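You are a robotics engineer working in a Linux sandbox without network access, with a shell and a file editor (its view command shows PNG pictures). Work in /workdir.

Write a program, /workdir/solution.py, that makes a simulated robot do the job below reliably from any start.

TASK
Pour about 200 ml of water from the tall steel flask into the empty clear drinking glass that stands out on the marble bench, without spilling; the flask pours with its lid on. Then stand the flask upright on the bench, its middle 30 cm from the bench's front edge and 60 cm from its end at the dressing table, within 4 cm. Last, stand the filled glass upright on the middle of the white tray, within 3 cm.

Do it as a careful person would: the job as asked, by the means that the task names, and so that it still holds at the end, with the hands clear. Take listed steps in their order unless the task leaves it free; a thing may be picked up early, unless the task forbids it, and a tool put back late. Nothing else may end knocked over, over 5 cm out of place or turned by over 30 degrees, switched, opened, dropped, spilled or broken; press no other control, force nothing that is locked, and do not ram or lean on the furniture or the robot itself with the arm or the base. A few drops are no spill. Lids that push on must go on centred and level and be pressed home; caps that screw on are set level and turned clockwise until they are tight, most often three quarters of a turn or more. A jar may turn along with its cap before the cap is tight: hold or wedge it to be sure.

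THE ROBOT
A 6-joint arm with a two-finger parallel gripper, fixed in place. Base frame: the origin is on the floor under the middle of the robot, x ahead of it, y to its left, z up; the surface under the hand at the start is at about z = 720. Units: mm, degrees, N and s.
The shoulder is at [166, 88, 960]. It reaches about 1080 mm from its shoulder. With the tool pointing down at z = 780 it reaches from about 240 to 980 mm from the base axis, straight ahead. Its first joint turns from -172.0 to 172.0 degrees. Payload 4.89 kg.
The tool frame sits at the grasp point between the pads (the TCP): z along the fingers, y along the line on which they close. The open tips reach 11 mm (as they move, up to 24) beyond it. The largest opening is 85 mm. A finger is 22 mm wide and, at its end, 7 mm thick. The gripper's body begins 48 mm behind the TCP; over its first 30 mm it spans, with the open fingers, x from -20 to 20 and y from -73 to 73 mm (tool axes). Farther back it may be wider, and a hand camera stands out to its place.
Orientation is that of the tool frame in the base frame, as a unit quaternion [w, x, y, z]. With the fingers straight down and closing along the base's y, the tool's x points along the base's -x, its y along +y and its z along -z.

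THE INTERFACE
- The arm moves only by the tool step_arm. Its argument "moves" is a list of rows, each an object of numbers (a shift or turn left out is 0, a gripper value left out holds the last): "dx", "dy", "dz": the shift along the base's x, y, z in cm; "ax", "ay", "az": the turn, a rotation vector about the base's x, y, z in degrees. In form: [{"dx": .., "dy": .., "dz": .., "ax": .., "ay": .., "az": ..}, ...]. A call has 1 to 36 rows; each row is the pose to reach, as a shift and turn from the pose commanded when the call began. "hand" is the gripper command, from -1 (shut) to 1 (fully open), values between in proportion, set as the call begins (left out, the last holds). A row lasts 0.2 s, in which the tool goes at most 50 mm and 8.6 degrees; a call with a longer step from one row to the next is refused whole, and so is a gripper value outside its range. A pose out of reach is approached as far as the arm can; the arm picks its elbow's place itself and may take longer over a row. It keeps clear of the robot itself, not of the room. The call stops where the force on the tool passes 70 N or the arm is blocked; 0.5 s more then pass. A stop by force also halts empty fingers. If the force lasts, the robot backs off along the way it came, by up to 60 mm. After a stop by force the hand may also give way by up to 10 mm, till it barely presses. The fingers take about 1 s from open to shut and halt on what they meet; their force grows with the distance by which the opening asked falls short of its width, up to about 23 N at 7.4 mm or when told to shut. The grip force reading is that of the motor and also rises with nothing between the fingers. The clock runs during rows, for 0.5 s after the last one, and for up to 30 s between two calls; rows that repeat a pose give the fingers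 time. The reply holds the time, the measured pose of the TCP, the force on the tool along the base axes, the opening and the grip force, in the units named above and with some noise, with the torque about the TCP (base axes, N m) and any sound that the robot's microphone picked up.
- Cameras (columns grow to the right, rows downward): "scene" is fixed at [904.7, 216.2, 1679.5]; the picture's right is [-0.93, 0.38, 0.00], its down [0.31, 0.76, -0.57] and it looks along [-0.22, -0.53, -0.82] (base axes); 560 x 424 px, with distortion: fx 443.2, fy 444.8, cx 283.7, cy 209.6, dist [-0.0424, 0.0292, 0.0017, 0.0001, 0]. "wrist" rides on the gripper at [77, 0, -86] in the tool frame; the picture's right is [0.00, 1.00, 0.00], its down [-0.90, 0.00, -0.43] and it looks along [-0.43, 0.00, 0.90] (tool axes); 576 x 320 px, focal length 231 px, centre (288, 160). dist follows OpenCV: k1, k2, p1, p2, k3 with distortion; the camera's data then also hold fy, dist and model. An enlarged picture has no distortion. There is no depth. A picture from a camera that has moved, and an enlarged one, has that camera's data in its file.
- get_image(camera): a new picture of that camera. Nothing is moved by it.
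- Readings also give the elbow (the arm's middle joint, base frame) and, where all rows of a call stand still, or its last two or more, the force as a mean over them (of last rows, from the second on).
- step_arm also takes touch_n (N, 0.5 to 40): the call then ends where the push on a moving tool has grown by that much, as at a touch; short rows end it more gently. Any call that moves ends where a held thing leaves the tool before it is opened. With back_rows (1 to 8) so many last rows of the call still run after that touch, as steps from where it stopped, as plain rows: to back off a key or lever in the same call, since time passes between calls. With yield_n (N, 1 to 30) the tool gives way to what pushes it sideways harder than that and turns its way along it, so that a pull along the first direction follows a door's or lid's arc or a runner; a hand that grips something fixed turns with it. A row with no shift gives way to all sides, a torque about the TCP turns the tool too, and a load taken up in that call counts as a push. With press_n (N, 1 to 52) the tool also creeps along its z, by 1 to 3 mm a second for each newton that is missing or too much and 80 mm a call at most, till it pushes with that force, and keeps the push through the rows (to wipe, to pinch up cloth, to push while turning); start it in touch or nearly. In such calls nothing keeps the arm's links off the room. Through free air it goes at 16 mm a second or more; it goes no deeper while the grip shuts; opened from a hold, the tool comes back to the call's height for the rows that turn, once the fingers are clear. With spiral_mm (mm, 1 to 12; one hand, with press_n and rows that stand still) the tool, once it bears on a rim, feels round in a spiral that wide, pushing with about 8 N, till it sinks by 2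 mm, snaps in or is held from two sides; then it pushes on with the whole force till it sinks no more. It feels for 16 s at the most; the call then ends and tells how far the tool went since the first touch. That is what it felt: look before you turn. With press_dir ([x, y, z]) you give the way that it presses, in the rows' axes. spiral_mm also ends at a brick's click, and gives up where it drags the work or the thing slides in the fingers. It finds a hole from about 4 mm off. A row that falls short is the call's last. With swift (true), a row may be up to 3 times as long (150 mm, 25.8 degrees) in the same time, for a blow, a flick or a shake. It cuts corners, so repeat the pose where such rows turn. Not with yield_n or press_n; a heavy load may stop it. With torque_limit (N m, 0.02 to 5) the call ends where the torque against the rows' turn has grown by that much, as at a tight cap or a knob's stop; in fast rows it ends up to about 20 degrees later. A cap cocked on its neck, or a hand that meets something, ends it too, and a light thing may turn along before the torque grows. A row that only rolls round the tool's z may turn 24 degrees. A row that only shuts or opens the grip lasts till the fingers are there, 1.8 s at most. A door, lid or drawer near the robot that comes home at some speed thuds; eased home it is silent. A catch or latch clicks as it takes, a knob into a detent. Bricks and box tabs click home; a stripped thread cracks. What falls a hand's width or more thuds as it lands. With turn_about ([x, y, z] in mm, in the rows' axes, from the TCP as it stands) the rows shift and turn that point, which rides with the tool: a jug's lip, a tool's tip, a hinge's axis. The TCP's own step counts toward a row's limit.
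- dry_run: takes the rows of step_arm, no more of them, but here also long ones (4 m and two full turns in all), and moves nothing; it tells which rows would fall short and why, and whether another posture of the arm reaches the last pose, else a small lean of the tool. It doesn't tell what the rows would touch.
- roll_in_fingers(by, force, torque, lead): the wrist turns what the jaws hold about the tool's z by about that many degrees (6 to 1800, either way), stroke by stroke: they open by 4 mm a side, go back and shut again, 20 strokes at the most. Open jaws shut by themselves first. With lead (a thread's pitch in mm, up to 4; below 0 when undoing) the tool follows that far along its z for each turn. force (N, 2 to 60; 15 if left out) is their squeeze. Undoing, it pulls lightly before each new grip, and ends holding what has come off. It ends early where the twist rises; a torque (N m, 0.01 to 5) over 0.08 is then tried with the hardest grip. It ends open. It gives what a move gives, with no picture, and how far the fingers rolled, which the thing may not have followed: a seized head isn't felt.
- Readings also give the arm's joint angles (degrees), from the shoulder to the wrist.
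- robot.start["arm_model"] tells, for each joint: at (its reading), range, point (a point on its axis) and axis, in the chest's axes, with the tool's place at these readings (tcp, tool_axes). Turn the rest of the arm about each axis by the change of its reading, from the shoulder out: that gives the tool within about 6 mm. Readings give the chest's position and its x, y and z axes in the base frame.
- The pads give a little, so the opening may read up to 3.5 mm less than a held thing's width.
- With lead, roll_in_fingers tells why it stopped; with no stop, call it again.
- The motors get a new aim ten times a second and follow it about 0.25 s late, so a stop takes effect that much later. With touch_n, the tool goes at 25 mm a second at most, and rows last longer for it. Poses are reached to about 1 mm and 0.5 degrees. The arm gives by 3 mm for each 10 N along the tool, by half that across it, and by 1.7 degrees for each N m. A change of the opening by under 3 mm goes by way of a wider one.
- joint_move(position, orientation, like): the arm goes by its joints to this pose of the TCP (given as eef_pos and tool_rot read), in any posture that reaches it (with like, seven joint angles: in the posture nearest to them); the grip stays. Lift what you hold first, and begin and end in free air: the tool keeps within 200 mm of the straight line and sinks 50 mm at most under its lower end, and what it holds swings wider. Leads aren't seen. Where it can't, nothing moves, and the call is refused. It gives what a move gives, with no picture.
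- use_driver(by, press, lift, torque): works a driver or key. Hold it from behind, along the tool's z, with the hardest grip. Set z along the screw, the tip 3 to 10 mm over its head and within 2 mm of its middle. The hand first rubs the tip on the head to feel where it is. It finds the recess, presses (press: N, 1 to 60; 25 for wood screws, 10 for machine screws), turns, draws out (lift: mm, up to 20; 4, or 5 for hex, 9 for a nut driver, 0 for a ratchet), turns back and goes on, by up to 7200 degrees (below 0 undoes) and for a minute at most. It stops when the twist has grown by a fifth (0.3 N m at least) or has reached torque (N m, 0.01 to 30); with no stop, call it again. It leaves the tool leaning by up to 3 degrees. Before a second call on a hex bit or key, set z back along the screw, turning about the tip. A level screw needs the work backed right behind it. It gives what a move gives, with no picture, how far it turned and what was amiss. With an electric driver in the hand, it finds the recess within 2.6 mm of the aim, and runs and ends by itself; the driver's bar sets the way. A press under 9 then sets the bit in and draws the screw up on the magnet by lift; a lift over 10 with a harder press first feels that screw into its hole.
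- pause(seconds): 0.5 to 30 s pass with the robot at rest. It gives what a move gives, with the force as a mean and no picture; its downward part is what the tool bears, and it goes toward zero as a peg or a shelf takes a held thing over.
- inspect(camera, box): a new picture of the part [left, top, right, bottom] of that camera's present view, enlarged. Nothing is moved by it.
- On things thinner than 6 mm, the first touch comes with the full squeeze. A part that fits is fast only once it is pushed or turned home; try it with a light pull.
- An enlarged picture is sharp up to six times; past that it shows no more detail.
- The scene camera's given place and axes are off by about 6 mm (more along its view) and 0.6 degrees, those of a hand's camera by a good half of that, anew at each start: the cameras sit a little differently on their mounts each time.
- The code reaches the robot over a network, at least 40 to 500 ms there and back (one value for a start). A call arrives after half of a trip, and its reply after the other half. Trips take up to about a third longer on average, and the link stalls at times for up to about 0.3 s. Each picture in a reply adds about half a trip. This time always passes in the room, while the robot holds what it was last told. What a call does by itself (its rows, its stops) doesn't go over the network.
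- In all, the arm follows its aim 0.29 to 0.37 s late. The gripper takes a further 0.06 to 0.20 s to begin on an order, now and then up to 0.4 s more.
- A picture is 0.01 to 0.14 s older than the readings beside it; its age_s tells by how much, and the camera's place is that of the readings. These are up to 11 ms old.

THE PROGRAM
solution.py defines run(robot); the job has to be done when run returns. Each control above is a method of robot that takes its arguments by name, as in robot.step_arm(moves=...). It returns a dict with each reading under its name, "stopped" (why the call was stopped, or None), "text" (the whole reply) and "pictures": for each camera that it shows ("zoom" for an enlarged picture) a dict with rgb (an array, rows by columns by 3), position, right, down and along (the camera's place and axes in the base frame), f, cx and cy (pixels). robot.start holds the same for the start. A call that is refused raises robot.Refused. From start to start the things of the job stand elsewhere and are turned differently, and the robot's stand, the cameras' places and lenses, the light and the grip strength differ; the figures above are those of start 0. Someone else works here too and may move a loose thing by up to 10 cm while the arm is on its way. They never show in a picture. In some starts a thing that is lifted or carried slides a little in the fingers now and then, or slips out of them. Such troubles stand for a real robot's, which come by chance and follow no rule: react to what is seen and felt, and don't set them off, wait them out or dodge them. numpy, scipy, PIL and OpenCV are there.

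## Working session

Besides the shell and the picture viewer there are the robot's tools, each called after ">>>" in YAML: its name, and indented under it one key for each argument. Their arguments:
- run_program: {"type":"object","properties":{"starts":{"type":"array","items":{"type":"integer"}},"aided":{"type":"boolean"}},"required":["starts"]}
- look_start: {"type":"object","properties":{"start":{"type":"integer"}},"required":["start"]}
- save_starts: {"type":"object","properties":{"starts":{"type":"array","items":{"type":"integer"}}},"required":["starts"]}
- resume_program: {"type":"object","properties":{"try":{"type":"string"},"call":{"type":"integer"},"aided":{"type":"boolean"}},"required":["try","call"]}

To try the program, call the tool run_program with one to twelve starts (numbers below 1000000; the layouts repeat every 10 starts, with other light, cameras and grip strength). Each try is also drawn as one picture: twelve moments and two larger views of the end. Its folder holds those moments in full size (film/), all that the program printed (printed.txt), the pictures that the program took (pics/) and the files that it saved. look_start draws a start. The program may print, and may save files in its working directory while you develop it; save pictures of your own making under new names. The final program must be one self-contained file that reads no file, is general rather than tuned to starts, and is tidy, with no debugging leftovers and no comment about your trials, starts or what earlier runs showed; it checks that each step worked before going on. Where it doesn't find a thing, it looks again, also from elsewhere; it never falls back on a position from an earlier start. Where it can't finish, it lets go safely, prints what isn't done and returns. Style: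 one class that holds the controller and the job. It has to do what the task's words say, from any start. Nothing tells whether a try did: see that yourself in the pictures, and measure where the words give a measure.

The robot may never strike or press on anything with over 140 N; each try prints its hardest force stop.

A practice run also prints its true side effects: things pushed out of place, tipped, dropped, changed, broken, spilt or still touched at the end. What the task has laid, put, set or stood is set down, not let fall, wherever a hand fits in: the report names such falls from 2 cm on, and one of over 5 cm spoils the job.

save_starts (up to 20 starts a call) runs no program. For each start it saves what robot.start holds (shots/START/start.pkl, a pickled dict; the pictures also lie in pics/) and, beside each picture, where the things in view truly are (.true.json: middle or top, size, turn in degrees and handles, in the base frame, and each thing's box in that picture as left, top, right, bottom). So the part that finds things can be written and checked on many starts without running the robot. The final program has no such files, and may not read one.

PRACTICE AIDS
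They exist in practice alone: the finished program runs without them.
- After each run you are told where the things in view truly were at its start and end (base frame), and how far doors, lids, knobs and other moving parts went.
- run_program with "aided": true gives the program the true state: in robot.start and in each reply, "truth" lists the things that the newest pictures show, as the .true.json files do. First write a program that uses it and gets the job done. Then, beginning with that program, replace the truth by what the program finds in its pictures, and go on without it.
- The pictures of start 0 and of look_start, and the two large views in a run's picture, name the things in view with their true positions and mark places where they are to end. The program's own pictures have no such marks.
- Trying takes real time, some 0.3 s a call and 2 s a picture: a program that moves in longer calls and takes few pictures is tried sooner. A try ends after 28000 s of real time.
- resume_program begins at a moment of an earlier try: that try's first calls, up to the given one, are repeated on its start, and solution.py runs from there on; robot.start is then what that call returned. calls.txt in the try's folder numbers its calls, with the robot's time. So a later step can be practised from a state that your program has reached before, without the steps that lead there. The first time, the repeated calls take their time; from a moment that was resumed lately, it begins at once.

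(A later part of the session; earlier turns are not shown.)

>>> run_program:
  starts: [30,31,32,33,34,35,36,37,38,39]
  aided: true

```text
start 30: the program ran to its end; ended at 473 s after 184 calls; force stops 0; side effects: none; picture: runs/019_start30/film.png
truly, at the start (base frame, mm): steel flask middle [631.0, -515.0, 866.0], turned 167.0 degrees; drinking glass middle [739.0, -122.0, 786.0], turned -9.0 degrees; marble bench top [605.0, -456.0, 720.0], turned -135.0 degrees; white tray middle [1027.0, -339.0, 729.0], turned -152.0 degrees; flask lid middle [646.0, -519.0, 1012.0], turned 167.0 degrees
truly, at the end (base frame, mm): steel flask middle [535.0, -397.0, 866.0], turned -114.0 degrees; drinking glass middle [1028.0, -339.0, 790.0], turned -29.0 degrees; marble bench top [605.0, -456.0, 720.0], turned -135.0 degrees; white tray middle [1027.0, -339.0, 729.0], turned -152.0 degrees; flask lid middle [541.0, -382.0, 1012.0], turned -114.0 degrees
-0.03, 0.05, -0.05] w 65.3 q5 -105 q6 -1  
#161 t439 step_arm 4 {'touch_n': 2.0} p [1004.2, -318.5, 831.1] F [0.4, -0.3, -4.2] M [-0.01, 0.0, 0.01] w 65.3 q5 -106 q6 -1  
#162 t441 step_arm 4 {'touch_n': 2.0} p [1015.2, -329.2, 832.6] F [-0.3, 0.6, -3.3] M [0.0, -0.01, 0.03] w 65.3 q5 -107 q6 -1  
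#163 t442 step_arm 4 {'touch_n': 2.0} p [1027.1, -338.7, 831.0] F [-1.1, 0.6, -4.3] M [0.01, 0.02, -0.05] w 65.3 q5 -108 q6 -1  
<< carry_glass True
      look tray: flask [ 541.2 -383.  -114. ] tilt 0 glass [1028.0, -339.0, 817.0] 0
<< bring_glass True
>> set_down ()
#166 t444 pause  {'seconds': 1.0} p [1027.1, -338.8, 831.0] F [0.07, 0.11, -4.17] M [0.02, 0.01, 0.03] w 65.3 q5 -108 q6 -1  
#167 t449 step_arm 27 {'touch_n': np.float64(2.502)} p [1026.7, -339.0, 804.2] F [0.3, 1.0, -1.5] M [-0.07, 0.0, 0.02] w 65.3 q5 -107 q6 -1 STOP stopped in row 22: the force on the tool changed by as much as was ask 
#168 t451 pause  {'seconds': 1.0} p [1026.7, -339.0, 804.2] F [0.05, 0.09, -3.38] M [-0.03, -0.02, 0.0] w 65.3 q5 -107 q6 -1  
#169 t452 step_arm 1  p [1026.9, -338.9, 804.2] F [0.0, 0.6, 0.5] M [-0.03, 0.09, -0.02] w 65.3 q5 -108 q6 -1  
#170 t453 pause  {'seconds': 1.0} p [1026.9, -338.9, 804.1] F [0.51, 0.39, 2.37] M [-0.02, 0.11, 0.0] w 65.3 q5 -108 q6 -1  
#171 t457 step_arm 7 {'hand': 1.0} p [1026.8, -339.0, 804.2] F [0.06, 0.04, -0.32] M [0.03, -0.01, -0.01] w 85.0 q5 -107 q6 -1  
#172 t458 pause  {'seconds': 1.0} p [1026.8, -339.0, 804.2] F [-0.16, 0.32, -0.16] M [-0.03, 0.01, -0.02] w 85.0 q5 -107 q6 -1  
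#173 t466 step_arm 34 {'touch_n': 1.5} p [949.0, -274.4, 802.9] F [-0.4, -0.4, -0.3] M [-0.02, 0.0, 0.01] w 85.0 q5 -110 q6 -1  
<< set_down None
>> search ('glass',)
#174 t468 step_arm 9  p [949.2, -276.0, 1150.6] F [0.6, 0.6, -0.1] M [-0.04, 0.01, 0.02] w 85.0 q5 -110 q6 -1  
#175 t470 step_arm 3  p [856.1, -279.2, 1189.4] F [-0.2, -0.1, 0.2] M [0.02, 0.02, 0.02] w 85.0 q5 -79 q6 -1  
#176 t472 step_arm 9  p [856.9, -278.4, 1189.6] F [0.1, 0.3, -0.5] M [-0.01, -0.01, 0.0] w 85.0 q5 -80 q6 -6  
      look glass: flask [ 541.2 -383.  -114. ] tilt 0 glass [1028.0, -339.0, 790.0] 0
      look glass: flask [ 541.2 -383.  -114. ] tilt 0 glass [1028.0, -339.0, 790.0] 0
<< search None
      look tray: flask [ 541.2 -383.  -114. ] tilt 0 glass [1028.0, -339.0, 790.0] 0
<< still_there True
      look flask: flask [ 541.2 -383.  -114. ] tilt 0 glass [1028.0, -339.0, 790.0] 0
<< still_there True
Done: 194 ml poured, the flask at its place, the glass on the tray.

start 31: the program ran to its end; ended at 434 s after 171 calls; force stops 0; side effects: none; picture: runs/019_start31/film.png
truly, at the start (base frame, mm): steel flask middle [605.0, -434.0, 866.0], turned 165.0 degrees; drinking glass middle [698.0, -145.0, 786.0], turned 58.0 degrees; marble bench top [569.0, -562.0, 720.0], turned -135.0 degrees; white tray middle [879.0, -300.0, 729.0], turned -134.0 degrees; flask lid middle [620.0, -438.0, 1012.0], turned 165.0 degrees
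truly, at the end (base frame, mm): steel flask middle [510.0, -505.0, 866.0], turned -55.0 degrees; drinking glass middle [879.0, -300.0, 790.0], turned 58.0 degrees; marble bench top [569.0, -562.0, 720.0], turned -135.0 degrees; white tray middle [879.0, -300.0, 729.0], turned -134.0 degrees; flask lid middle [501.0, -492.0, 1012.0], turned -55.0 degrees
step_arm 4 {'touch_n': 2.0} p [878.2, -299.0, 815.5] F [0.1, -0.1, -4.0] M [-0.06, -0.02, 0.0] w 64.7 q5 -91 q6 1  
<< carry_glass True
      look tray: flask [ 501.2 -492.5  -55. ] tilt 0 glass [879.0, -300.0, 817.0] 0
<< bring_glass True
>> set_down ()
#150 t398 pause  {'seconds': 1.0} p [878.3, -299.0, 815.8] F [-0.04, 0.1, -3.89] M [-0.05, 0.02, -0.01] w 64.7 q5 -91 q6 1  
#151 t403 step_arm 27 {'touch_n': np.float64(2.334)} p [878.8, -299.3, 788.8] F [-0.4, 0.8, -4.0] M [0.02, -0.01, -0.04] w 64.7 q5 -91 q6 1 STOP stopped in row 21: the force on the tool changed by as much as was ask 
#152 t404 pause  {'seconds': 1.0} p [878.0, -299.0, 788.9] F [-0.06, -0.16, -4.01] M [0.02, 0.02, 0.0] w 64.7 q5 -91 q6 1  
#153 t405 step_arm 1  p [878.2, -299.1, 788.7] F [-0.4, -0.6, 0.8] M [0.04, 0.0, 0.01] w 64.7 q5 -91 q6 1  
#154 t407 pause  {'seconds': 1.0} p [878.1, -299.1, 788.7] F [0.12, -0.24, 2.47] M [0.02, -0.02, -0.01] w 64.7 q5 -91 q6 1  
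#155 t410 step_arm 7 {'hand': 1.0} p [878.2, -299.0, 788.7] F [0.16, 0.1, -0.26] M [0.02, 0.0, 0.04] w 84.8 q5 -91 q6 1  
#156 t412 pause  {'seconds': 1.0} p [878.2, -299.0, 788.7] F [0.1, 0.08, -0.2] M [-0.01, 0.04, 0.02] w 84.8 q5 -91 q6 1  
#157 t420 step_arm 34 {'touch_n': 1.5} p [794.7, -251.2, 814.1] F [0.0, 0.2, -0.7] M [-0.04, -0.01, -0.03] w 84.8 q5 -92 q6 1  
<< set_down None
>> search ('glass',)
#158 t422 step_arm 9  p [795.1, -250.4, 1149.1] F [-0.4, -0.5, -0.4] M [0.01, 0.0, -0.03] w 84.8 q5 -92 q6 -0  
#159 t424 step_arm 3  p [740.6, -182.5, 1189.7] F [0.1, -0.2, 0.7] M [0.0, -0.01, 0.01] w 84.8 q5 -111 q6 -0  
#160 t426 step_arm 9  p [740.4, -183.8, 1189.0] F [0.6, -0.5, -1.0] M [-0.02, -0.03, -0.05] w 84.8 q5 -108 q6 9  
      look glass: flask [ 501.2 -492.5  -55. ] tilt 0 glass [879.0, -300.0, 790.0] 0
#163 t428 step_arm 4  p [739.9, -183.1, 1188.9] F [-0.4, -0.7, -0.2] M [0.0, -0.01, -0.06] w 84.8 q5 -111 q6 0  
#164 t430 step_arm 6  p [697.9, -298.5, 1188.6] F [-0.5, 0.0, 0.2] M [-0.02, -0.04, -0.01] w 84.8 q5 -37 q6 0  
#165 t433 step_arm 9  p [698.3, -299.6, 1188.9] F [0.6, 0.1, 0.5] M [-0.03, 0.01, -0.04] w 84.8 q5 -46 q6 -27  
      look glass: flask [ 501.2 -492.5  -55. ] tilt 0 glass [879.0, -300.0, 790.0] 0
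<< search None
      look tray: flask [ 501.2 -492.5  -55. ] tilt 0 glass [879.0, -300.0, 790.0] 0
<< still_there True
      look flask: flask [ 501.2 -492.5  -55. ] tilt 0 glass [879.0, -300.0, 790.0] 0
<< still_there True
Done: 193 ml poured, the flask at its place, the glass on the tray.

start 32: the program ran to its end; ended at 421 s after 174 calls; force stops 0; side effects: none; picture: runs/019_start32/film.png
truly, at the start (base frame, mm): steel flask middle [533.0, -567.0, 866.0], turned 136.0 degrees; drinking glass middle [629.0, -124.0, 786.0], turned -145.0 degrees; marble bench top [534.0, -456.0, 720.0], turned -135.0 degrees; white tray middle [838.0, -262.0, 729.0], turned 31.0 degrees; flask lid middle [544.0, -578.0, 1012.0], turned 136.0 degrees
truly, at the end (base frame, mm): steel flask middle [466.0, -385.0, 866.0], turned -176.0 degrees; drinking glass middle [837.0, -259.0, 790.0], turned 165.0 degrees; marble bench top [534.0, -456.0, 720.0], turned -135.0 degrees; white tray middle [838.0, -262.0, 729.0], turned 31.0 degrees; flask lid middle [482.0, -383.0, 1012.0], turned -176.0 degrees
. ] tilt 0 glass [836.0, -259.0, 837.0] 1
<< bring_glass True
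>> set_down ()
#152 t384 pause  {'seconds': 1.0} p [837.8, -260.5, 848.8] F [0.02, 0.04, -4.01] M [-0.03, 0.03, -0.01] w 65.2 q5 -120 q6 9  
#153 t390 step_arm 25 {'touch_n': np.float64(2.4059999999999997)} p [838.6, -261.3, 810.7] F [-0.3, -0.3, -3.9] M [0.0, -0.03, -0.01] w 65.2 q5 -120 q6 9  
#154 t392 step_arm 24 {'touch_n': np.float64(2.4059999999999997)} p [838.3, -261.2, 802.0] F [-0.4, 0.5, -3.5] M [0.0, 0.01, 0.02] w 65.2 q5 -120 q6 9 STOP stopped in row 9: the force on the tool changed by as much as was aske 
#155 t393 pause  {'seconds': 1.0} p [838.3, -260.6, 802.1] F [-0.13, -0.26, -4.09] M [-0.03, -0.04, 0.02] w 65.2 q5 -120 q6 9  
#156 t394 step_arm 1  p [838.4, -260.8, 801.8] F [-0.2, -0.9, 0.7] M [0.06, 0.01, 0.0] w 65.2 q5 -120 q6 9  
#157 t396 pause  {'seconds': 1.0} p [838.4, -260.8, 801.8] F [0.31, -0.96, 2.04] M [0.08, -0.05, 0.0] w 65.2 q5 -120 q6 9  
#158 t399 step_arm 7 {'hand': 1.0} p [838.4, -260.7, 801.8] F [0.0, -0.08, -0.43] M [0.02, -0.01, 0.02] w 85.2 q5 -120 q6 9  
#159 t401 pause  {'seconds': 1.0} p [838.4, -260.7, 801.8] F [0.39, 0.09, -0.08] M [-0.02, -0.02, 0.0] w 85.2 q5 -120 q6 9  
#160 t408 step_arm 34 {'touch_n': 1.5} p [775.8, -187.4, 826.6] F [0.0, 0.5, -0.9] M [0.01, 0.01, -0.02] w 85.2 q5 -125 q6 11  
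<< set_down None
>> search ('glass',)
#161 t411 step_arm 9  p [776.8, -186.0, 1150.5] F [-0.8, -0.4, 0.1] M [-0.03, 0.01, 0.03] w 85.2 q5 -127 q6 0  
#162 t412 step_arm 3  p [699.5, -145.2, 1188.6] F [-0.6, -0.3, -0.3] M [0.0, 0.01, -0.01] w 85.2 q5 -116 q6 0  
#163 t414 step_arm 9  p [699.1, -146.0, 1190.2] F [-0.2, 0.0, -0.1] M [0.01, 0.02, -0.02] w 85.2 q5 -112 q6 10  
      look glass: flask [ 481.3 -383.9 -176. ] tilt 0 glass [837.0, -259.0, 790.0] 0
#166 t416 step_arm 4  p [700.4, -145.5, 1189.6] F [0.4, -0.2, -0.2] M [0.03, 0.01, 0.02] w 85.2 q5 -115 q6 0  
#167 t418 step_arm 6  p [659.5, -260.1, 1190.2] F [0.1, -0.6, -0.2] M [0.01, -0.02, -0.02] w 85.2 q5 -37 q6 0  
#168 t421 step_arm 9  p [658.2, -261.0, 1190.1] F [0.2, 0.2, -0.7] M [-0.01, -0.01, 0.01] w 85.2 q5 -46 q6 -28  
      look glass: flask [ 481.3 -383.9 -176. ] tilt 0 glass [837.0, -259.0, 790.0] 0
<< search None
      look tray: flask [ 481.3 -383.9 -176. ] tilt 0 glass [837.0, -259.0, 790.0] 0
<< still_there True
      look flask: flask [ 481.3 -383.9 -176. ] tilt 0 glass [837.0, -259.0, 790.0] 0
<< still_there True
Done: 196 ml poured, the flask at its place, the glass on the tray.

start 33: the program ran to its end; ended at 451 s after 171 calls; force stops 0; side effects: flask is still touched; picture: runs/019_start33/film.png
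truly, at the start (base frame, mm): steel flask middle [636.0, -682.0, 866.0], turned -170.0 degrees; drinking glass middle [660.0, -290.0, 786.0], turned 6.0 degrees; marble bench top [605.0, -527.0, 720.0], turned -135.0 degrees; white tray middle [998.0, -433.0, 729.0], turned -150.0 degrees
truly, at the end (base frame, mm): steel flask middle [540.0, -474.0, 1062.0], turned -120.0 degrees; drinking glass middle [660.0, -290.0, 786.0], turned 6.0 degrees; marble bench top [605.0, -527.0, 720.0], turned -135.0 degrees; white tray middle [998.0, -433.0, 729.0], turned -150.0 degrees; flask lid middle [557.0, -453.0, 1207.0], turned -120.0 degrees
-0.01, -0.33] M [-0.01, -0.01, 0.02] w 55.3 q5 -45 q6 97  
#154 t428 step_arm 1  p [514.0, -526.8, 932.9] F [2.1, 0.8, 0.7] M [-0.06, 0.06, 0.04] w 55.3 q5 -44 q6 96  
#155 t429 pause  {'seconds': 1.0} p [513.8, -526.9, 932.9] F [1.77, 1.88, 0.18] M [-0.08, 0.07, 0.04] w 55.3 q5 -44 q6 96  
#156 t430 step_arm 1  p [514.5, -526.4, 932.9] F [0.1, 0.2, -0.9] M [-0.03, 0.0, 0.03] w 55.3 q5 -45 q6 97  
#157 t432 pause  {'seconds': 1.0} p [514.6, -526.6, 933.1] F [-0.04, -0.1, -0.24] M [0.04, 0.03, -0.01] w 55.3 q5 -45 q6 97  
#158 t433 step_arm 1  p [515.4, -525.4, 933.3] F [-1.0, -3.4, -0.7] M [-0.11, 0.0, 0.02] w 55.3 q5 -45 q6 96  
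#159 t434 pause  {'seconds': 1.0} p [515.4, -525.3, 933.3] F [-0.83, -2.49, -0.42] M [-0.12, 0.02, -0.01] w 55.3 q5 -45 q6 96  
#160 t436 step_arm 1  p [515.1, -525.6, 932.9] F [-0.4, 0.3, 0.1] M [-0.03, -0.01, -0.02] w 55.3 q5 -45 q6 97  
#161 t437 pause  {'seconds': 1.0} p [515.0, -525.7, 932.9] F [0.04, 0.03, 0.07] M [0.0, 0.01, 0.01] w 55.3 q5 -45 q6 97  
#162 t438 step_arm 1  p [514.7, -527.5, 932.8] F [1.1, 2.1, -0.1] M [-0.09, 0.01, 0.02] w 55.3 q5 -45 q6 96  
#163 t440 pause  {'seconds': 1.0} p [514.7, -527.6, 932.7] F [0.74, 2.66, 0.23] M [-0.14, 0.03, 0.0] w 55.3 q5 -45 q6 96  
#164 t441 step_arm 1  p [515.2, -527.2, 932.9] F [-0.2, 0.5, 0.6] M [0.0, -0.01, -0.01] w 55.3 q5 -45 q6 97  
#165 t442 pause  {'seconds': 1.0} p [515.2, -527.1, 932.9] F [0.0, -0.11, -0.09] M [-0.03, 0.0, -0.01] w 55.3 q5 -45 q6 97  
#166 t443 step_arm 1  p [515.7, -525.4, 932.9] F [0.1, 0.5, 0.4] M [-0.02, -0.01, -0.01] w 55.3 q5 -45 q6 97  
#167 t445 pause  {'seconds': 1.0} p [515.7, -525.4, 932.8] F [-0.12, -0.16, 0.18] M [-0.01, 0.01, 0.0] w 55.3 q5 -45 q6 97  
#168 t446 step_arm 34 {'touch_n': 1.5} p [512.9, -524.0, 934.0] F [0.1, 0.3, 0.4] M [-0.02, 0.02, -0.03] w 55.3 q5 -45 q6 97 STOP stopped in row 3: the force on the tool changed by as much as was aske 
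#169 t448 pause  {'seconds': 1.0} p [513.1, -524.4, 932.8] F [0.04, -0.05, -0.03] M [-0.02, -0.04, 0.02] w 55.3 q5 -45 q6 97  
#170 t449 step_arm 33 {'touch_n': 1.5} p [505.5, -519.6, 933.6] F [-1.0, -2.8, 0.4] M [-0.08, 0.03, -0.01] w 55.3 q5 -44 q6 96 STOP stopped in row 5: the force on the tool changed by as much as was aske 
Stopped, because the fingers do not come free. Not done: standing the flask at its place, standing the glass on the tray, checking the flask's place.
#171 t451 step_arm 6  p [505.0, -518.3, 1146.7] F [0.1, -0.2, -15.8] M [-0.83, 0.61, 0.01] w 53.7 q5 -44 q6 95

start 34: the program ran to its end; ended at 404 s after 162 calls; force stops 0; side effects: none; picture: runs/019_start34/film.png
truly, at the start (base frame, mm): steel flask middle [828.0, -388.0, 866.0], turned -124.0 degrees; drinking glass middle [530.0, -164.0, 786.0], turned 93.0 degrees; marble bench top [700.0, -395.0, 720.0], turned -90.0 degrees; white tray middle [907.0, 67.0, 729.0], turned -10.0 degrees
truly, at the end (base frame, mm): steel flask middle [604.0, -406.0, 866.0], turned -93.0 degrees; drinking glass middle [907.0, 65.0, 790.0], turned 134.0 degrees; marble bench top [700.0, -395.0, 720.0], turned -90.0 degrees; white tray middle [907.0, 67.0, 729.0], turned -10.0 degrees
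, 0.0] w 64.3 q5 -98 q6 1  
#138 t365 step_arm 4 {'touch_n': 2.0} p [907.7, 66.0, 816.0] F [-0.7, -0.1, -4.6] M [-0.02, -0.01, 0.01] w 64.3 q5 -97 q6 1  
<< carry_glass True
      look tray: flask [ 604.8 -390.7  -93. ] tilt 0 glass [908.0, 66.0, 818.0] 0
<< bring_glass True
>> set_down ()
#141 t367 pause  {'seconds': 1.0} p [907.7, 66.0, 816.3] F [0.0, 0.08, -4.04] M [-0.02, -0.02, 0.0] w 64.3 q5 -97 q6 1  
#142 t372 step_arm 27 {'touch_n': np.float64(2.424)} p [906.9, 65.6, 788.3] F [-0.1, 0.2, -3.2] M [0.0, -0.03, 0.02] w 64.3 q5 -97 q6 1 STOP stopped in row 22: the force on the tool changed by as much as was ask 
#143 t374 pause  {'seconds': 1.0} p [907.0, 65.6, 788.4] F [-0.18, -0.13, -3.82] M [-0.01, 0.04, -0.01] w 64.3 q5 -97 q6 1  
#144 t375 step_arm 1  p [907.1, 65.5, 788.2] F [-0.3, 0.1, -1.8] M [0.0, -0.05, 0.03] w 64.3 q5 -97 q6 1  
#145 t377 pause  {'seconds': 1.0} p [907.1, 65.5, 788.2] F [-0.05, -0.1, -0.98] M [0.02, -0.05, 0.02] w 64.3 q5 -97 q6 1  
#146 t379 step_arm 7 {'hand': 1.0} p [907.0, 65.3, 786.8] F [-0.11, -0.06, -0.16] M [-0.01, -0.01, -0.02] w 85.2 q5 -97 q6 1  
#147 t381 pause  {'seconds': 1.0} p [907.0, 65.2, 786.8] F [0.13, -0.02, -0.01] M [-0.03, -0.03, 0.01] w 85.2 q5 -97 q6 1  
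#148 t389 step_arm 34 {'touch_n': 1.5} p [811.4, 82.6, 812.8] F [0.9, 0.2, 0.4] M [-0.02, 0.01, -0.03] w 85.2 q5 -98 q6 1  
<< set_down None
>> search ('glass',)
#149 t391 step_arm 9  p [809.9, 83.2, 1149.2] F [0.7, 0.9, -0.6] M [0.01, -0.04, -0.01] w 85.2 q5 -99 q6 -1  
#150 t393 step_arm 3  p [737.7, 126.9, 1189.8] F [0.2, 0.2, 0.3] M [-0.01, 0.03, 0.04] w 85.2 q5 -119 q6 -1  
#151 t395 step_arm 9  p [737.8, 127.6, 1189.0] F [0.8, 0.2, -0.2] M [0.0, -0.02, -0.03] w 85.2 q5 -115 q6 12  
      look glass: flask [ 604.8 -390.7  -93. ] tilt 0 glass [907.0, 65.0, 790.0] 0
#154 t397 step_arm 4  p [737.3, 127.6, 1189.5] F [-0.1, 0.9, 0.4] M [-0.02, 0.01, 0.0] w 85.2 q5 -119 q6 -1  
#155 t400 step_arm 6  p [737.1, 4.6, 1190.8] F [0.6, 0.2, 0.2] M [0.0, 0.0, 0.02] w 85.2 q5 -43 q6 -1  
#156 t402 step_arm 9  p [737.6, 4.9, 1189.4] F [0.0, -0.4, 0.8] M [0.0, -0.01, 0.04] w 85.2 q5 -50 q6 -24  
      look glass: flask [ 604.8 -390.7  -93. ] tilt 0 glass [907.0, 65.0, 790.0] 0
<< search None
      look tray: flask [ 604.8 -390.7  -93. ] tilt 0 glass [907.0, 65.0, 790.0] 0
<< still_there True
      look flask: flask [ 604.8 -390.7  -93. ] tilt 0 glass [907.0, 65.0, 790.0] 0
<< still_there True
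Done: 204 ml poured, the flask at its place, the glass on the tray.

start 35: the program ran to its end; ended at 450 s after 190 calls; force stops 0; side effects: none; picture: runs/019_start35/film.png
truly, at the start (base frame, mm): steel flask middle [871.0, -251.0, 866.0], turned 156.0 degrees; drinking glass middle [478.0, -28.0, 786.0], turned 171.0 degrees; marble bench top [600.0, -295.0, 720.0], turned -90.0 degrees; white tray middle [821.0, 78.0, 729.0], turned -147.0 degrees
truly, at the end (base frame, mm): steel flask middle [520.0, -283.0, 866.0], turned 37.0 degrees; drinking glass middle [822.0, 76.0, 790.0], turned 96.0 degrees; marble bench top [600.0, -295.0, 720.0], turned -90.0 degrees; white tray middle [821.0, 78.0, 729.0], turned -147.0 degrees; flask lid middle [508.0, -292.0, 1012.0], turned 37.0 degrees
 [821.0, 75.0, 818.0] 1
<< bring_glass True
>> set_down ()
#167 t412 pause  {'seconds': 1.0} p [820.5, 75.6, 831.1] F [0.02, -0.12, -3.71] M [-0.02, 0.04, 0.03] w 65.2 q5 -126 q6 2  
#168 t417 step_arm 27 {'touch_n': np.float64(2.226)} p [819.9, 76.7, 803.3] F [-0.2, -0.3, -4.9] M [0.05, 0.01, 0.0] w 65.2 q5 -126 q6 2 STOP stopped in row 21: the force on the tool changed by as much as was ask 
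#169 t418 pause  {'seconds': 1.0} p [820.0, 76.8, 803.6] F [0.16, 0.03, -4.05] M [-0.02, 0.01, -0.01] w 65.2 q5 -126 q6 2  
#170 t419 step_arm 1  p [820.1, 76.7, 803.3] F [0.0, -0.6, -1.9] M [-0.01, 0.01, 0.0] w 65.2 q5 -126 q6 2  
#171 t421 pause  {'seconds': 1.0} p [820.1, 76.7, 803.3] F [0.35, 0.01, -1.56] M [0.01, 0.05, -0.01] w 65.2 q5 -126 q6 2  
#172 t422 step_arm 1  p [820.3, 76.7, 803.2] F [-0.5, 0.0, 1.8] M [0.01, 0.17, -0.01] w 65.2 q5 -126 q6 2  
#173 t424 pause  {'seconds': 1.0} p [820.3, 76.7, 803.2] F [0.54, -0.18, 2.71] M [0.0, 0.12, 0.0] w 65.2 q5 -126 q6 2  
#174 t427 step_arm 7 {'hand': 1.0} p [820.2, 76.6, 803.2] F [0.11, -0.02, -0.4] M [-0.02, 0.05, -0.04] w 85.2 q5 -126 q6 2  
#175 t428 pause  {'seconds': 1.0} p [820.2, 76.6, 803.2] F [-0.2, 0.0, 0.1] M [0.02, 0.0, 0.01] w 85.2 q5 -126 q6 2  
#176 t436 step_arm 34 {'touch_n': 1.5} p [733.4, 127.0, 802.5] F [-0.1, -0.2, -0.2] M [-0.02, -0.01, -0.01] w 85.2 q5 -133 q6 2  
<< set_down None
>> search ('glass',)
#177 t438 step_arm 9  p [733.9, 127.3, 1148.8] F [0.7, 0.3, 0.0] M [0.03, 0.05, 0.03] w 85.2 q5 -133 q6 2  
#178 t440 step_arm 3  p [649.1, 140.5, 1187.5] F [0.2, -0.3, 0.0] M [0.0, 0.01, -0.03] w 85.2 q5 -123 q6 1  
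#179 t442 step_arm 9  p [650.9, 139.2, 1191.1] F [0.0, 0.3, 0.0] M [0.01, 0.03, 0.0] w 85.2 q5 -118 q6 16  
      look glass: flask [ 507.8 -292.2   37. ] tilt 0 glass [822.0, 76.0, 790.0] 0
#182 t444 step_arm 4  p [651.1, 138.8, 1191.0] F [-0.8, -0.8, -0.2] M [0.01, 0.01, -0.02] w 85.2 q5 -123 q6 2  
#183 t446 step_arm 6  p [649.5, 15.0, 1193.8] F [-0.2, -0.3, -0.2] M [-0.04, 0.03, -0.02] w 85.2 q5 -38 q6 1  
#184 t449 step_arm 9  p [649.9, 14.9, 1190.3] F [0.5, -0.1, 0.1] M [0.0, 0.01, 0.0] w 85.2 q5 -47 q6 -25  
      look glass: flask [ 507.8 -292.2   37. ] tilt 0 glass [822.0, 76.0, 790.0] 0
<< search None
      look tray: flask [ 507.8 -292.2   37. ] tilt 0 glass [822.0, 76.0, 790.0] 0
<< still_there True
      look flask: flask [ 507.8 -292.2   37. ] tilt 0 glass [822.0, 76.0, 790.0] 0
<< still_there True
Done: 203 ml poured, the flask at its place, the glass on the tray.

start 36: the program ran to its end; ended at 465 s after 202 calls; force stops 0; side effects: none; picture: runs/019_start36/film.png
truly, at the start (base frame, mm): steel flask middle [824.0, -569.0, 866.0], turned -75.0 degrees; drinking glass middle [660.0, -117.0, 786.0], turned 101.0 degrees; marble bench top [605.0, -456.0, 720.0], turned -135.0 degrees; white tray middle [933.0, -270.0, 729.0], turned -131.0 degrees
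truly, at the end (base frame, mm): steel flask middle [537.0, -397.0, 866.0], turned -115.0 degrees; drinking glass middle [934.0, -271.0, 790.0], turned 74.0 degrees; marble bench top [605.0, -456.0, 720.0], turned -135.0 degrees; white tray middle [933.0, -270.0, 729.0], turned -131.0 degrees; flask lid middle [543.0, -383.0, 1012.0], turned -115.0 degrees
ouch_n': 2.0} p [933.7, -268.5, 816.6] F [0.0, 1.0, -4.5] M [-0.01, 0.03, 0.02] w 63.8 q5 -121 q6 9  
<< carry_glass True
      look tray: flask [ 543.5 -383.1 -115. ] tilt 0 glass [935.0, -270.0, 812.0] 1
<< bring_glass True
>> set_down ()
#181 t431 pause  {'seconds': 1.0} p [933.6, -268.6, 816.3] F [0.16, 0.01, -3.78] M [0.02, 0.02, 0.0] w 63.8 q5 -121 q6 9  
#182 t435 step_arm 27 {'touch_n': np.float64(2.268)} p [933.2, -270.0, 794.6] F [0.5, 0.3, -2.9] M [-0.06, -0.02, 0.0] w 63.8 q5 -121 q6 9 STOP stopped in row 18: the force on the tool changed by as much as was ask 
#183 t436 pause  {'seconds': 1.0} p [933.2, -269.9, 794.7] F [-0.02, 0.08, -3.81] M [0.03, -0.02, -0.02] w 63.8 q5 -121 q6 9  
#184 t437 step_arm 1  p [933.3, -269.8, 794.6] F [-0.3, 0.0, 1.0] M [-0.07, -0.09, 0.0] w 63.8 q5 -121 q6 9  
#185 t439 pause  {'seconds': 1.0} p [933.2, -269.8, 794.5] F [-0.26, 0.13, 2.25] M [-0.1, -0.12, -0.01] w 63.8 q5 -121 q6 9  
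#186 t442 step_arm 7 {'hand': 1.0} p [933.2, -269.8, 794.6] F [0.07, 0.03, -0.42] M [-0.04, -0.05, -0.03] w 85.2 q5 -121 q6 9  
#187 t444 pause  {'seconds': 1.0} p [933.2, -269.8, 794.6] F [0.32, 0.04, -0.11] M [0.03, -0.02, -0.01] w 85.2 q5 -121 q6 9  
#188 t452 step_arm 34 {'touch_n': 1.5} p [870.3, -196.0, 819.5] F [0.3, -0.6, -0.7] M [-0.02, -0.03, 0.01] w 85.2 q5 -125 q6 11  
<< set_down None
>> search ('glass',)
#189 t454 step_arm 9  p [870.8, -196.0, 1145.6] F [1.1, 0.6, -0.3] M [-0.02, 0.01, 0.06] w 85.2 q5 -127 q6 0  
#190 t455 step_arm 3  p [795.4, -154.9, 1187.4] F [-0.4, 0.0, 0.0] M [0.02, 0.01, -0.01] w 85.2 q5 -116 q6 -0  
#191 t458 step_arm 9  p [794.9, -154.9, 1188.7] F [0.3, 0.3, -0.2] M [-0.02, 0.0, 0.01] w 85.2 q5 -112 q6 11  
      look glass: flask [ 543.5 -383.1 -115. ] tilt 0 glass [934.0, -271.0, 790.0] 0
#194 t460 step_arm 4  p [795.2, -153.8, 1190.0] F [-0.7, -0.2, 0.7] M [-0.02, -0.03, 0.01] w 85.2 q5 -116 q6 0  
#195 t462 step_arm 6  p [754.5, -270.1, 1188.5] F [-0.6, 0.2, -0.7] M [0.0, -0.01, -0.04] w 85.2 q5 -45 q6 -0  
#196 t464 step_arm 9  p [753.3, -269.8, 1189.9] F [-0.8, -0.4, -0.3] M [-0.01, 0.01, 0.02] w 85.2 q5 -51 q6 -22  
      look glass: flask [ 543.5 -383.1 -115. ] tilt 0 glass [934.0, -271.0, 790.0] 0
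<< search None
      look tray: flask [ 543.5 -383.1 -115. ] tilt 0 glass [934.0, -271.0, 790.0] 0
<< still_there True
      look flask: flask [ 543.5 -383.1 -115. ] tilt 0 glass [934.0, -271.0, 790.0] 0
<< still_there True
Done: 192 ml poured, the flask at its place, the glass on the tray.

start 37: the program ran to its end; ended at 399 s after 157 calls; force stops 0; side effects: none; picture: runs/019_start37/film.png
truly, at the start (base frame, mm): steel flask middle [809.0, -357.0, 866.0], turned 138.0 degrees; drinking glass middle [507.0, 8.0, 786.0], turned 13.0 degrees; marble bench top [650.0, -245.0, 720.0], turned -90.0 degrees; white tray middle [910.0, 171.0, 729.0], turned -62.0 degrees
truly, at the end (base frame, mm): steel flask middle [570.0, -230.0, 866.0], turned 34.0 degrees; drinking glass middle [911.0, 172.0, 790.0], turned 23.0 degrees; marble bench top [650.0, -245.0, 720.0], turned -90.0 degrees; white tray middle [910.0, 171.0, 729.0], turned -62.0 degrees; flask lid middle [557.0, -238.0, 1012.0], turned 34.0 degrees
0 step_arm 4 {'touch_n': 2.0} p [910.5, 171.2, 815.6] F [0.6, -0.4, -4.3] M [-0.05, -0.02, 0.01] w 64.9 q5 -119 q6 10  
<< carry_glass True
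      look tray: flask [ 557.3 -238.6   34. ] tilt 0 glass [911.0, 171.0, 817.0] 0
<< bring_glass True
>> set_down ()
#136 t362 pause  {'seconds': 1.0} p [910.5, 171.2, 815.7] F [0.12, 0.04, -3.8] M [0.01, -0.02, -0.01] w 64.9 q5 -119 q6 10  
#137 t367 step_arm 27 {'touch_n': np.float64(2.28)} p [910.2, 171.9, 788.6] F [-0.4, 0.0, -3.2] M [0.01, -0.03, 0.0] w 64.9 q5 -119 q6 10 STOP stopped in row 22: the force on the tool changed by as much as was ask 
#138 t369 pause  {'seconds': 1.0} p [910.3, 171.8, 788.8] F [-0.1, 0.12, -3.99] M [-0.03, -0.03, 0.0] w 64.9 q5 -119 q6 10  
#139 t370 step_arm 1  p [910.5, 171.9, 788.6] F [0.0, 0.7, -1.5] M [-0.06, -0.01, -0.01] w 64.9 q5 -119 q6 10  
#140 t372 pause  {'seconds': 1.0} p [910.5, 171.9, 788.6] F [0.24, 0.15, -1.34] M [-0.05, -0.04, 0.02] w 64.9 q5 -119 q6 10  
#141 t374 step_arm 7 {'hand': 1.0} p [910.5, 171.9, 787.8] F [-0.17, -0.04, 0.03] M [0.01, 0.03, 0.0] w 84.7 q5 -119 q6 10  
#142 t376 pause  {'seconds': 1.0} p [910.5, 171.9, 787.8] F [-0.09, -0.03, -0.21] M [0.0, 0.02, -0.03] w 84.7 q5 -119 q6 10  
#143 t384 step_arm 34 {'touch_n': 1.5} p [817.8, 204.2, 812.6] F [-0.2, -0.3, -0.4] M [0.01, -0.01, -0.01] w 85.4 q5 -124 q6 11  
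<< set_down None
>> search ('glass',)
#144 t386 step_arm 9  p [818.7, 205.3, 1151.2] F [-0.2, 0.1, 0.4] M [0.03, 0.0, -0.02] w 84.8 q5 -125 q6 1  
#145 t388 step_arm 3  p [738.4, 232.1, 1188.8] F [0.2, -0.4, 1.0] M [0.03, 0.01, -0.01] w 85.3 q5 -130 q6 1  
#146 t390 step_arm 9  p [740.5, 232.9, 1190.3] F [0.9, 0.1, -0.1] M [0.04, -0.01, 0.0] w 84.6 q5 -125 q6 20  
      look glass: flask [ 557.3 -238.6   34. ] tilt 0 glass [911.0, 172.0, 790.0] 0
#149 t392 step_arm 4  p [740.6, 233.8, 1190.3] F [-0.4, -0.2, 0.4] M [-0.02, -0.06, -0.03] w 85.2 q5 -131 q6 1  
#150 t394 step_arm 6  p [741.0, 112.2, 1188.6] F [-0.9, 0.1, 0.1] M [-0.02, 0.01, 0.01] w 85.2 q5 -57 q6 1  
#151 t397 step_arm 9  p [740.3, 110.5, 1189.5] F [-0.2, 0.6, -0.4] M [-0.01, 0.0, 0.02] w 85.2 q5 -61 q6 -14  
      look glass: flask [ 557.3 -238.6   34. ] tilt 0 glass [911.0, 172.0, 790.0] 0
<< search None
      look tray: flask [ 557.3 -238.6   34. ] tilt 0 glass [911.0, 172.0, 790.0] 0
<< still_there True
      look flask: flask [ 557.3 -238.6   34. ] tilt 0 glass [911.0, 172.0, 790.0] 0
<< still_there True
Done: 189 ml poured, the flask at its place, the glass on the tray.

start 38: the program ran to its end; ended at 390 s after 159 calls; force stops 0; side effects: none; picture: runs/019_start38/film.png
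truly, at the start (base frame, mm): steel flask middle [473.0, -632.0, 866.0], turned -119.0 degrees; drinking glass middle [671.0, -227.0, 786.0], turned 104.0 degrees; marble bench top [569.0, -562.0, 720.0], turned -135.0 degrees; white tray middle [945.0, -238.0, 729.0], turned -134.0 degrees
truly, at the end (base frame, mm): steel flask middle [495.0, -509.0, 866.0], turned -138.0 degrees; drinking glass middle [945.0, -238.0, 790.0], turned 105.0 degrees; marble bench top [569.0, -562.0, 720.0], turned -135.0 degrees; white tray middle [945.0, -238.0, 729.0], turned -134.0 degrees
 {'touch_n': 2.0} p [944.4, -237.4, 815.6] F [0.0, -0.1, -4.9] M [-0.02, 0.01, 0.01] w 64.4 q5 -73 q6 -6  
<< carry_glass True
      look tray: flask [ 506.4 -498.8 -138. ] tilt 0 glass [945.0, -237.0, 818.0] 0
<< bring_glass True
>> set_down ()
#138 t355 pause  {'seconds': 1.0} p [944.4, -237.4, 815.8] F [0.07, 0.06, -3.92] M [-0.02, 0.04, 0.01] w 64.4 q5 -73 q6 -6  
#139 t360 step_arm 27 {'touch_n': np.float64(2.352)} p [944.5, -237.7, 787.7] F [-0.2, -0.3, -3.4] M [-0.01, -0.02, 0.01] w 64.4 q5 -73 q6 -6 STOP stopped in row 22: the force on the tool changed by as much as was ask 
#140 t362 pause  {'seconds': 1.0} p [944.7, -237.7, 787.8] F [0.03, -0.03, -3.92] M [0.0, 0.02, 0.01] w 64.4 q5 -73 q6 -6  
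#141 t363 step_arm 1  p [944.5, -238.3, 787.7] F [0.6, 0.1, -2.7] M [0.07, -0.01, -0.01] w 64.4 q5 -72 q6 -6  
#142 t364 pause  {'seconds': 1.0} p [944.4, -238.4, 787.7] F [0.74, 0.46, -1.31] M [0.06, -0.06, 0.02] w 64.4 q5 -72 q6 -6  
#143 t367 step_arm 7 {'hand': 1.0} p [944.2, -238.7, 787.0] F [-0.01, -0.11, -0.05] M [-0.02, -0.02, 0.01] w 84.8 q5 -72 q6 -6  
#144 t369 pause  {'seconds': 1.0} p [944.2, -238.7, 787.0] F [-0.03, -0.31, -0.08] M [-0.03, -0.02, 0.04] w 84.8 q5 -72 q6 -6  
#145 t376 step_arm 34 {'touch_n': 1.5} p [849.3, -220.3, 813.2] F [0.2, 0.0, 0.0] M [0.0, -0.02, 0.01] w 84.8 q5 -70 q6 -7  
<< set_down None
>> search ('glass',)
#146 t379 step_arm 9  p [848.5, -219.6, 1150.1] F [-0.2, 0.2, -0.4] M [-0.04, 0.02, 0.01] w 84.8 q5 -69 q6 -1  
#147 t380 step_arm 3  p [763.2, -237.5, 1189.9] F [-0.5, -0.7, 0.6] M [0.0, 0.03, -0.02] w 84.8 q5 -48 q6 -1  
#148 t383 step_arm 9  p [764.4, -237.4, 1189.4] F [-0.3, -0.4, 0.5] M [-0.02, 0.01, -0.02] w 84.8 q5 -54 q6 -21  
      look glass: flask [ 506.4 -498.8 -138. ] tilt 0 glass [945.0, -238.0, 790.0] 0
#151 t385 step_arm 4  p [764.6, -238.1, 1190.2] F [-0.3, 0.1, 0.0] M [-0.04, 0.0, 0.0] w 84.8 q5 -48 q6 -1  
#152 t387 step_arm 6  p [805.3, -121.4, 1190.2] F [0.2, 0.7, 0.2] M [0.02, 0.01, 0.02] w 84.8 q5 -120 q6 -1  
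#153 t389 step_arm 9  p [805.9, -121.1, 1189.4] F [-0.1, 0.1, 0.0] M [-0.04, 0.02, 0.01] w 84.8 q5 -116 q6 12  
      look glass: flask [ 506.4 -498.8 -138. ] tilt 0 glass [945.0, -238.0, 790.0] 0
<< search None
      look tray: flask [ 506.4 -498.8 -138. ] tilt 0 glass [945.0, -238.0, 790.0] 0
<< still_there True
      look flask: flask [ 506.4 -498.8 -138. ] tilt 0 glass [945.0, -238.0, 790.0] 0
<< still_there True
Done: 206 ml poured, the flask at its place, the glass on the tray.

start 39: the program ran to its end; ended at 408 s after 170 calls; force stops 0; side effects: none; picture: runs/019_start39/film.png
truly, at the start (base frame, mm): steel flask middle [879.0, 212.0, 866.0], turned 125.0 degrees; drinking glass middle [607.0, 185.0, 786.0], turned 94.0 degrees; marble bench top [845.0, 145.0, 720.0], turned -45.0 degrees; white tray middle [700.0, 557.0, 729.0], turned -83.0 degrees; flask lid middle [887.0, 199.0, 1012.0], turned 125.0 degrees
truly, at the end (base frame, mm): steel flask middle [774.0, 96.0, 866.0], turned 117.0 degrees; drinking glass middle [700.0, 557.0, 790.0], turned 96.0 degrees; marble bench top [845.0, 145.0, 720.0], turned -45.0 degrees; white tray middle [700.0, 557.0, 729.0], turned -83.0 degrees
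3  p [692.2, 525.1, 823.0] F [0.2, -0.3, -3.2] M [0.0, -0.02, 0.03] w 64.2 q5 -77 q6 -4  
#147 t375 step_arm 1 {'touch_n': 2.0} p [692.1, 525.2, 822.9] F [0.18, -0.15, -4.17] M [0.04, -0.01, -0.01] w 64.2 q5 -77 q6 -4  
#148 t376 step_arm 4 {'touch_n': 2.0} p [695.6, 541.6, 822.5] F [0.4, 0.1, -3.6] M [-0.01, -0.03, 0.02] w 64.2 q5 -78 q6 -3  
#149 t378 step_arm 4 {'touch_n': 2.0} p [699.8, 556.9, 823.6] F [0.9, 0.0, -4.5] M [0.0, 0.02, 0.0] w 64.2 q5 -79 q6 -3  
<< carry_glass True
      look tray: flask [780.9  82.4 117. ] tilt 0 glass [701.0, 558.0, 818.0] 1
<< bring_glass True
>> set_down ()
#152 t380 pause  {'seconds': 1.0} p [699.8, 556.7, 823.8] F [-0.03, 0.11, -4.05] M [-0.04, 0.02, 0.01] w 64.2 q5 -79 q6 -3  
#153 t385 step_arm 33 {'touch_n': np.float64(2.4299999999999997)} p [699.5, 556.6, 795.7] F [1.3, -0.9, -3.7] M [0.05, -0.05, 0.01] w 64.2 q5 -79 q6 -3 STOP stopped in row 22: the force on the tool changed by as much as was ask 
#154 t386 pause  {'seconds': 1.0} p [699.5, 556.8, 795.7] F [0.04, 0.0, -3.49] M [0.01, 0.0, 0.01] w 64.2 q5 -79 q6 -3  
#155 t387 step_arm 1  p [699.7, 556.8, 795.7] F [-0.8, -0.5, -1.0] M [0.02, -0.03, -0.02] w 64.2 q5 -79 q6 -3  
#156 t389 pause  {'seconds': 1.0} p [699.6, 556.8, 795.6] F [0.05, -0.14, -1.21] M [0.08, -0.08, -0.03] w 64.2 q5 -79 q6 -3  
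#157 t391 step_arm 7 {'hand': 1.0} p [699.6, 557.0, 794.7] F [0.16, 0.09, 0.17] M [-0.02, -0.01, 0.03] w 85.1 q5 -79 q6 -3  
#158 t393 pause  {'seconds': 1.0} p [699.6, 557.0, 794.7] F [-0.21, 0.03, 0.03] M [-0.01, 0.05, 0.03] w 85.1 q5 -79 q6 -3  
#159 t400 step_arm 34 {'touch_n': 1.5} p [625.9, 495.1, 821.0] F [-0.1, 0.1, 0.1] M [0.0, -0.03, 0.0] w 85.1 q5 -77 q6 -4  
<< set_down None
>> search ('glass',)
#160 t403 step_arm 9  p [625.1, 494.6, 1149.5] F [-0.5, -0.4, 0.1] M [-0.06, 0.02, 0.0] w 85.1 q5 -76 q6 0  
#161 t404 step_arm 3  p [561.2, 440.6, 1190.8] F [-0.9, -1.0, 1.1] M [0.03, 0.02, 0.0] w 85.1 q5 -74 q6 0  
#162 t406 step_arm 9  p [561.8, 440.1, 1189.4] F [0.4, 0.2, 0.2] M [0.01, -0.03, -0.01] w 85.1 q5 -76 q6 -7  
      look glass: flask [780.9  82.4 117. ] tilt 0 glass [700.0, 557.0, 790.0] 0
      look glass: flask [780.9  82.4 117. ] tilt 0 glass [700.0, 557.0, 790.0] 0
<< search None
      look tray: flask [780.9  82.4 117. ] tilt 0 glass [700.0, 557.0, 790.0] 0
<< still_there True
      look flask: flask [780.9  82.4 117. ] tilt 0 glass [700.0, 557.0, 790.0] 0
<< still_there True
Done: 194 ml poured, the flask at its place, the glass on the tray.
```

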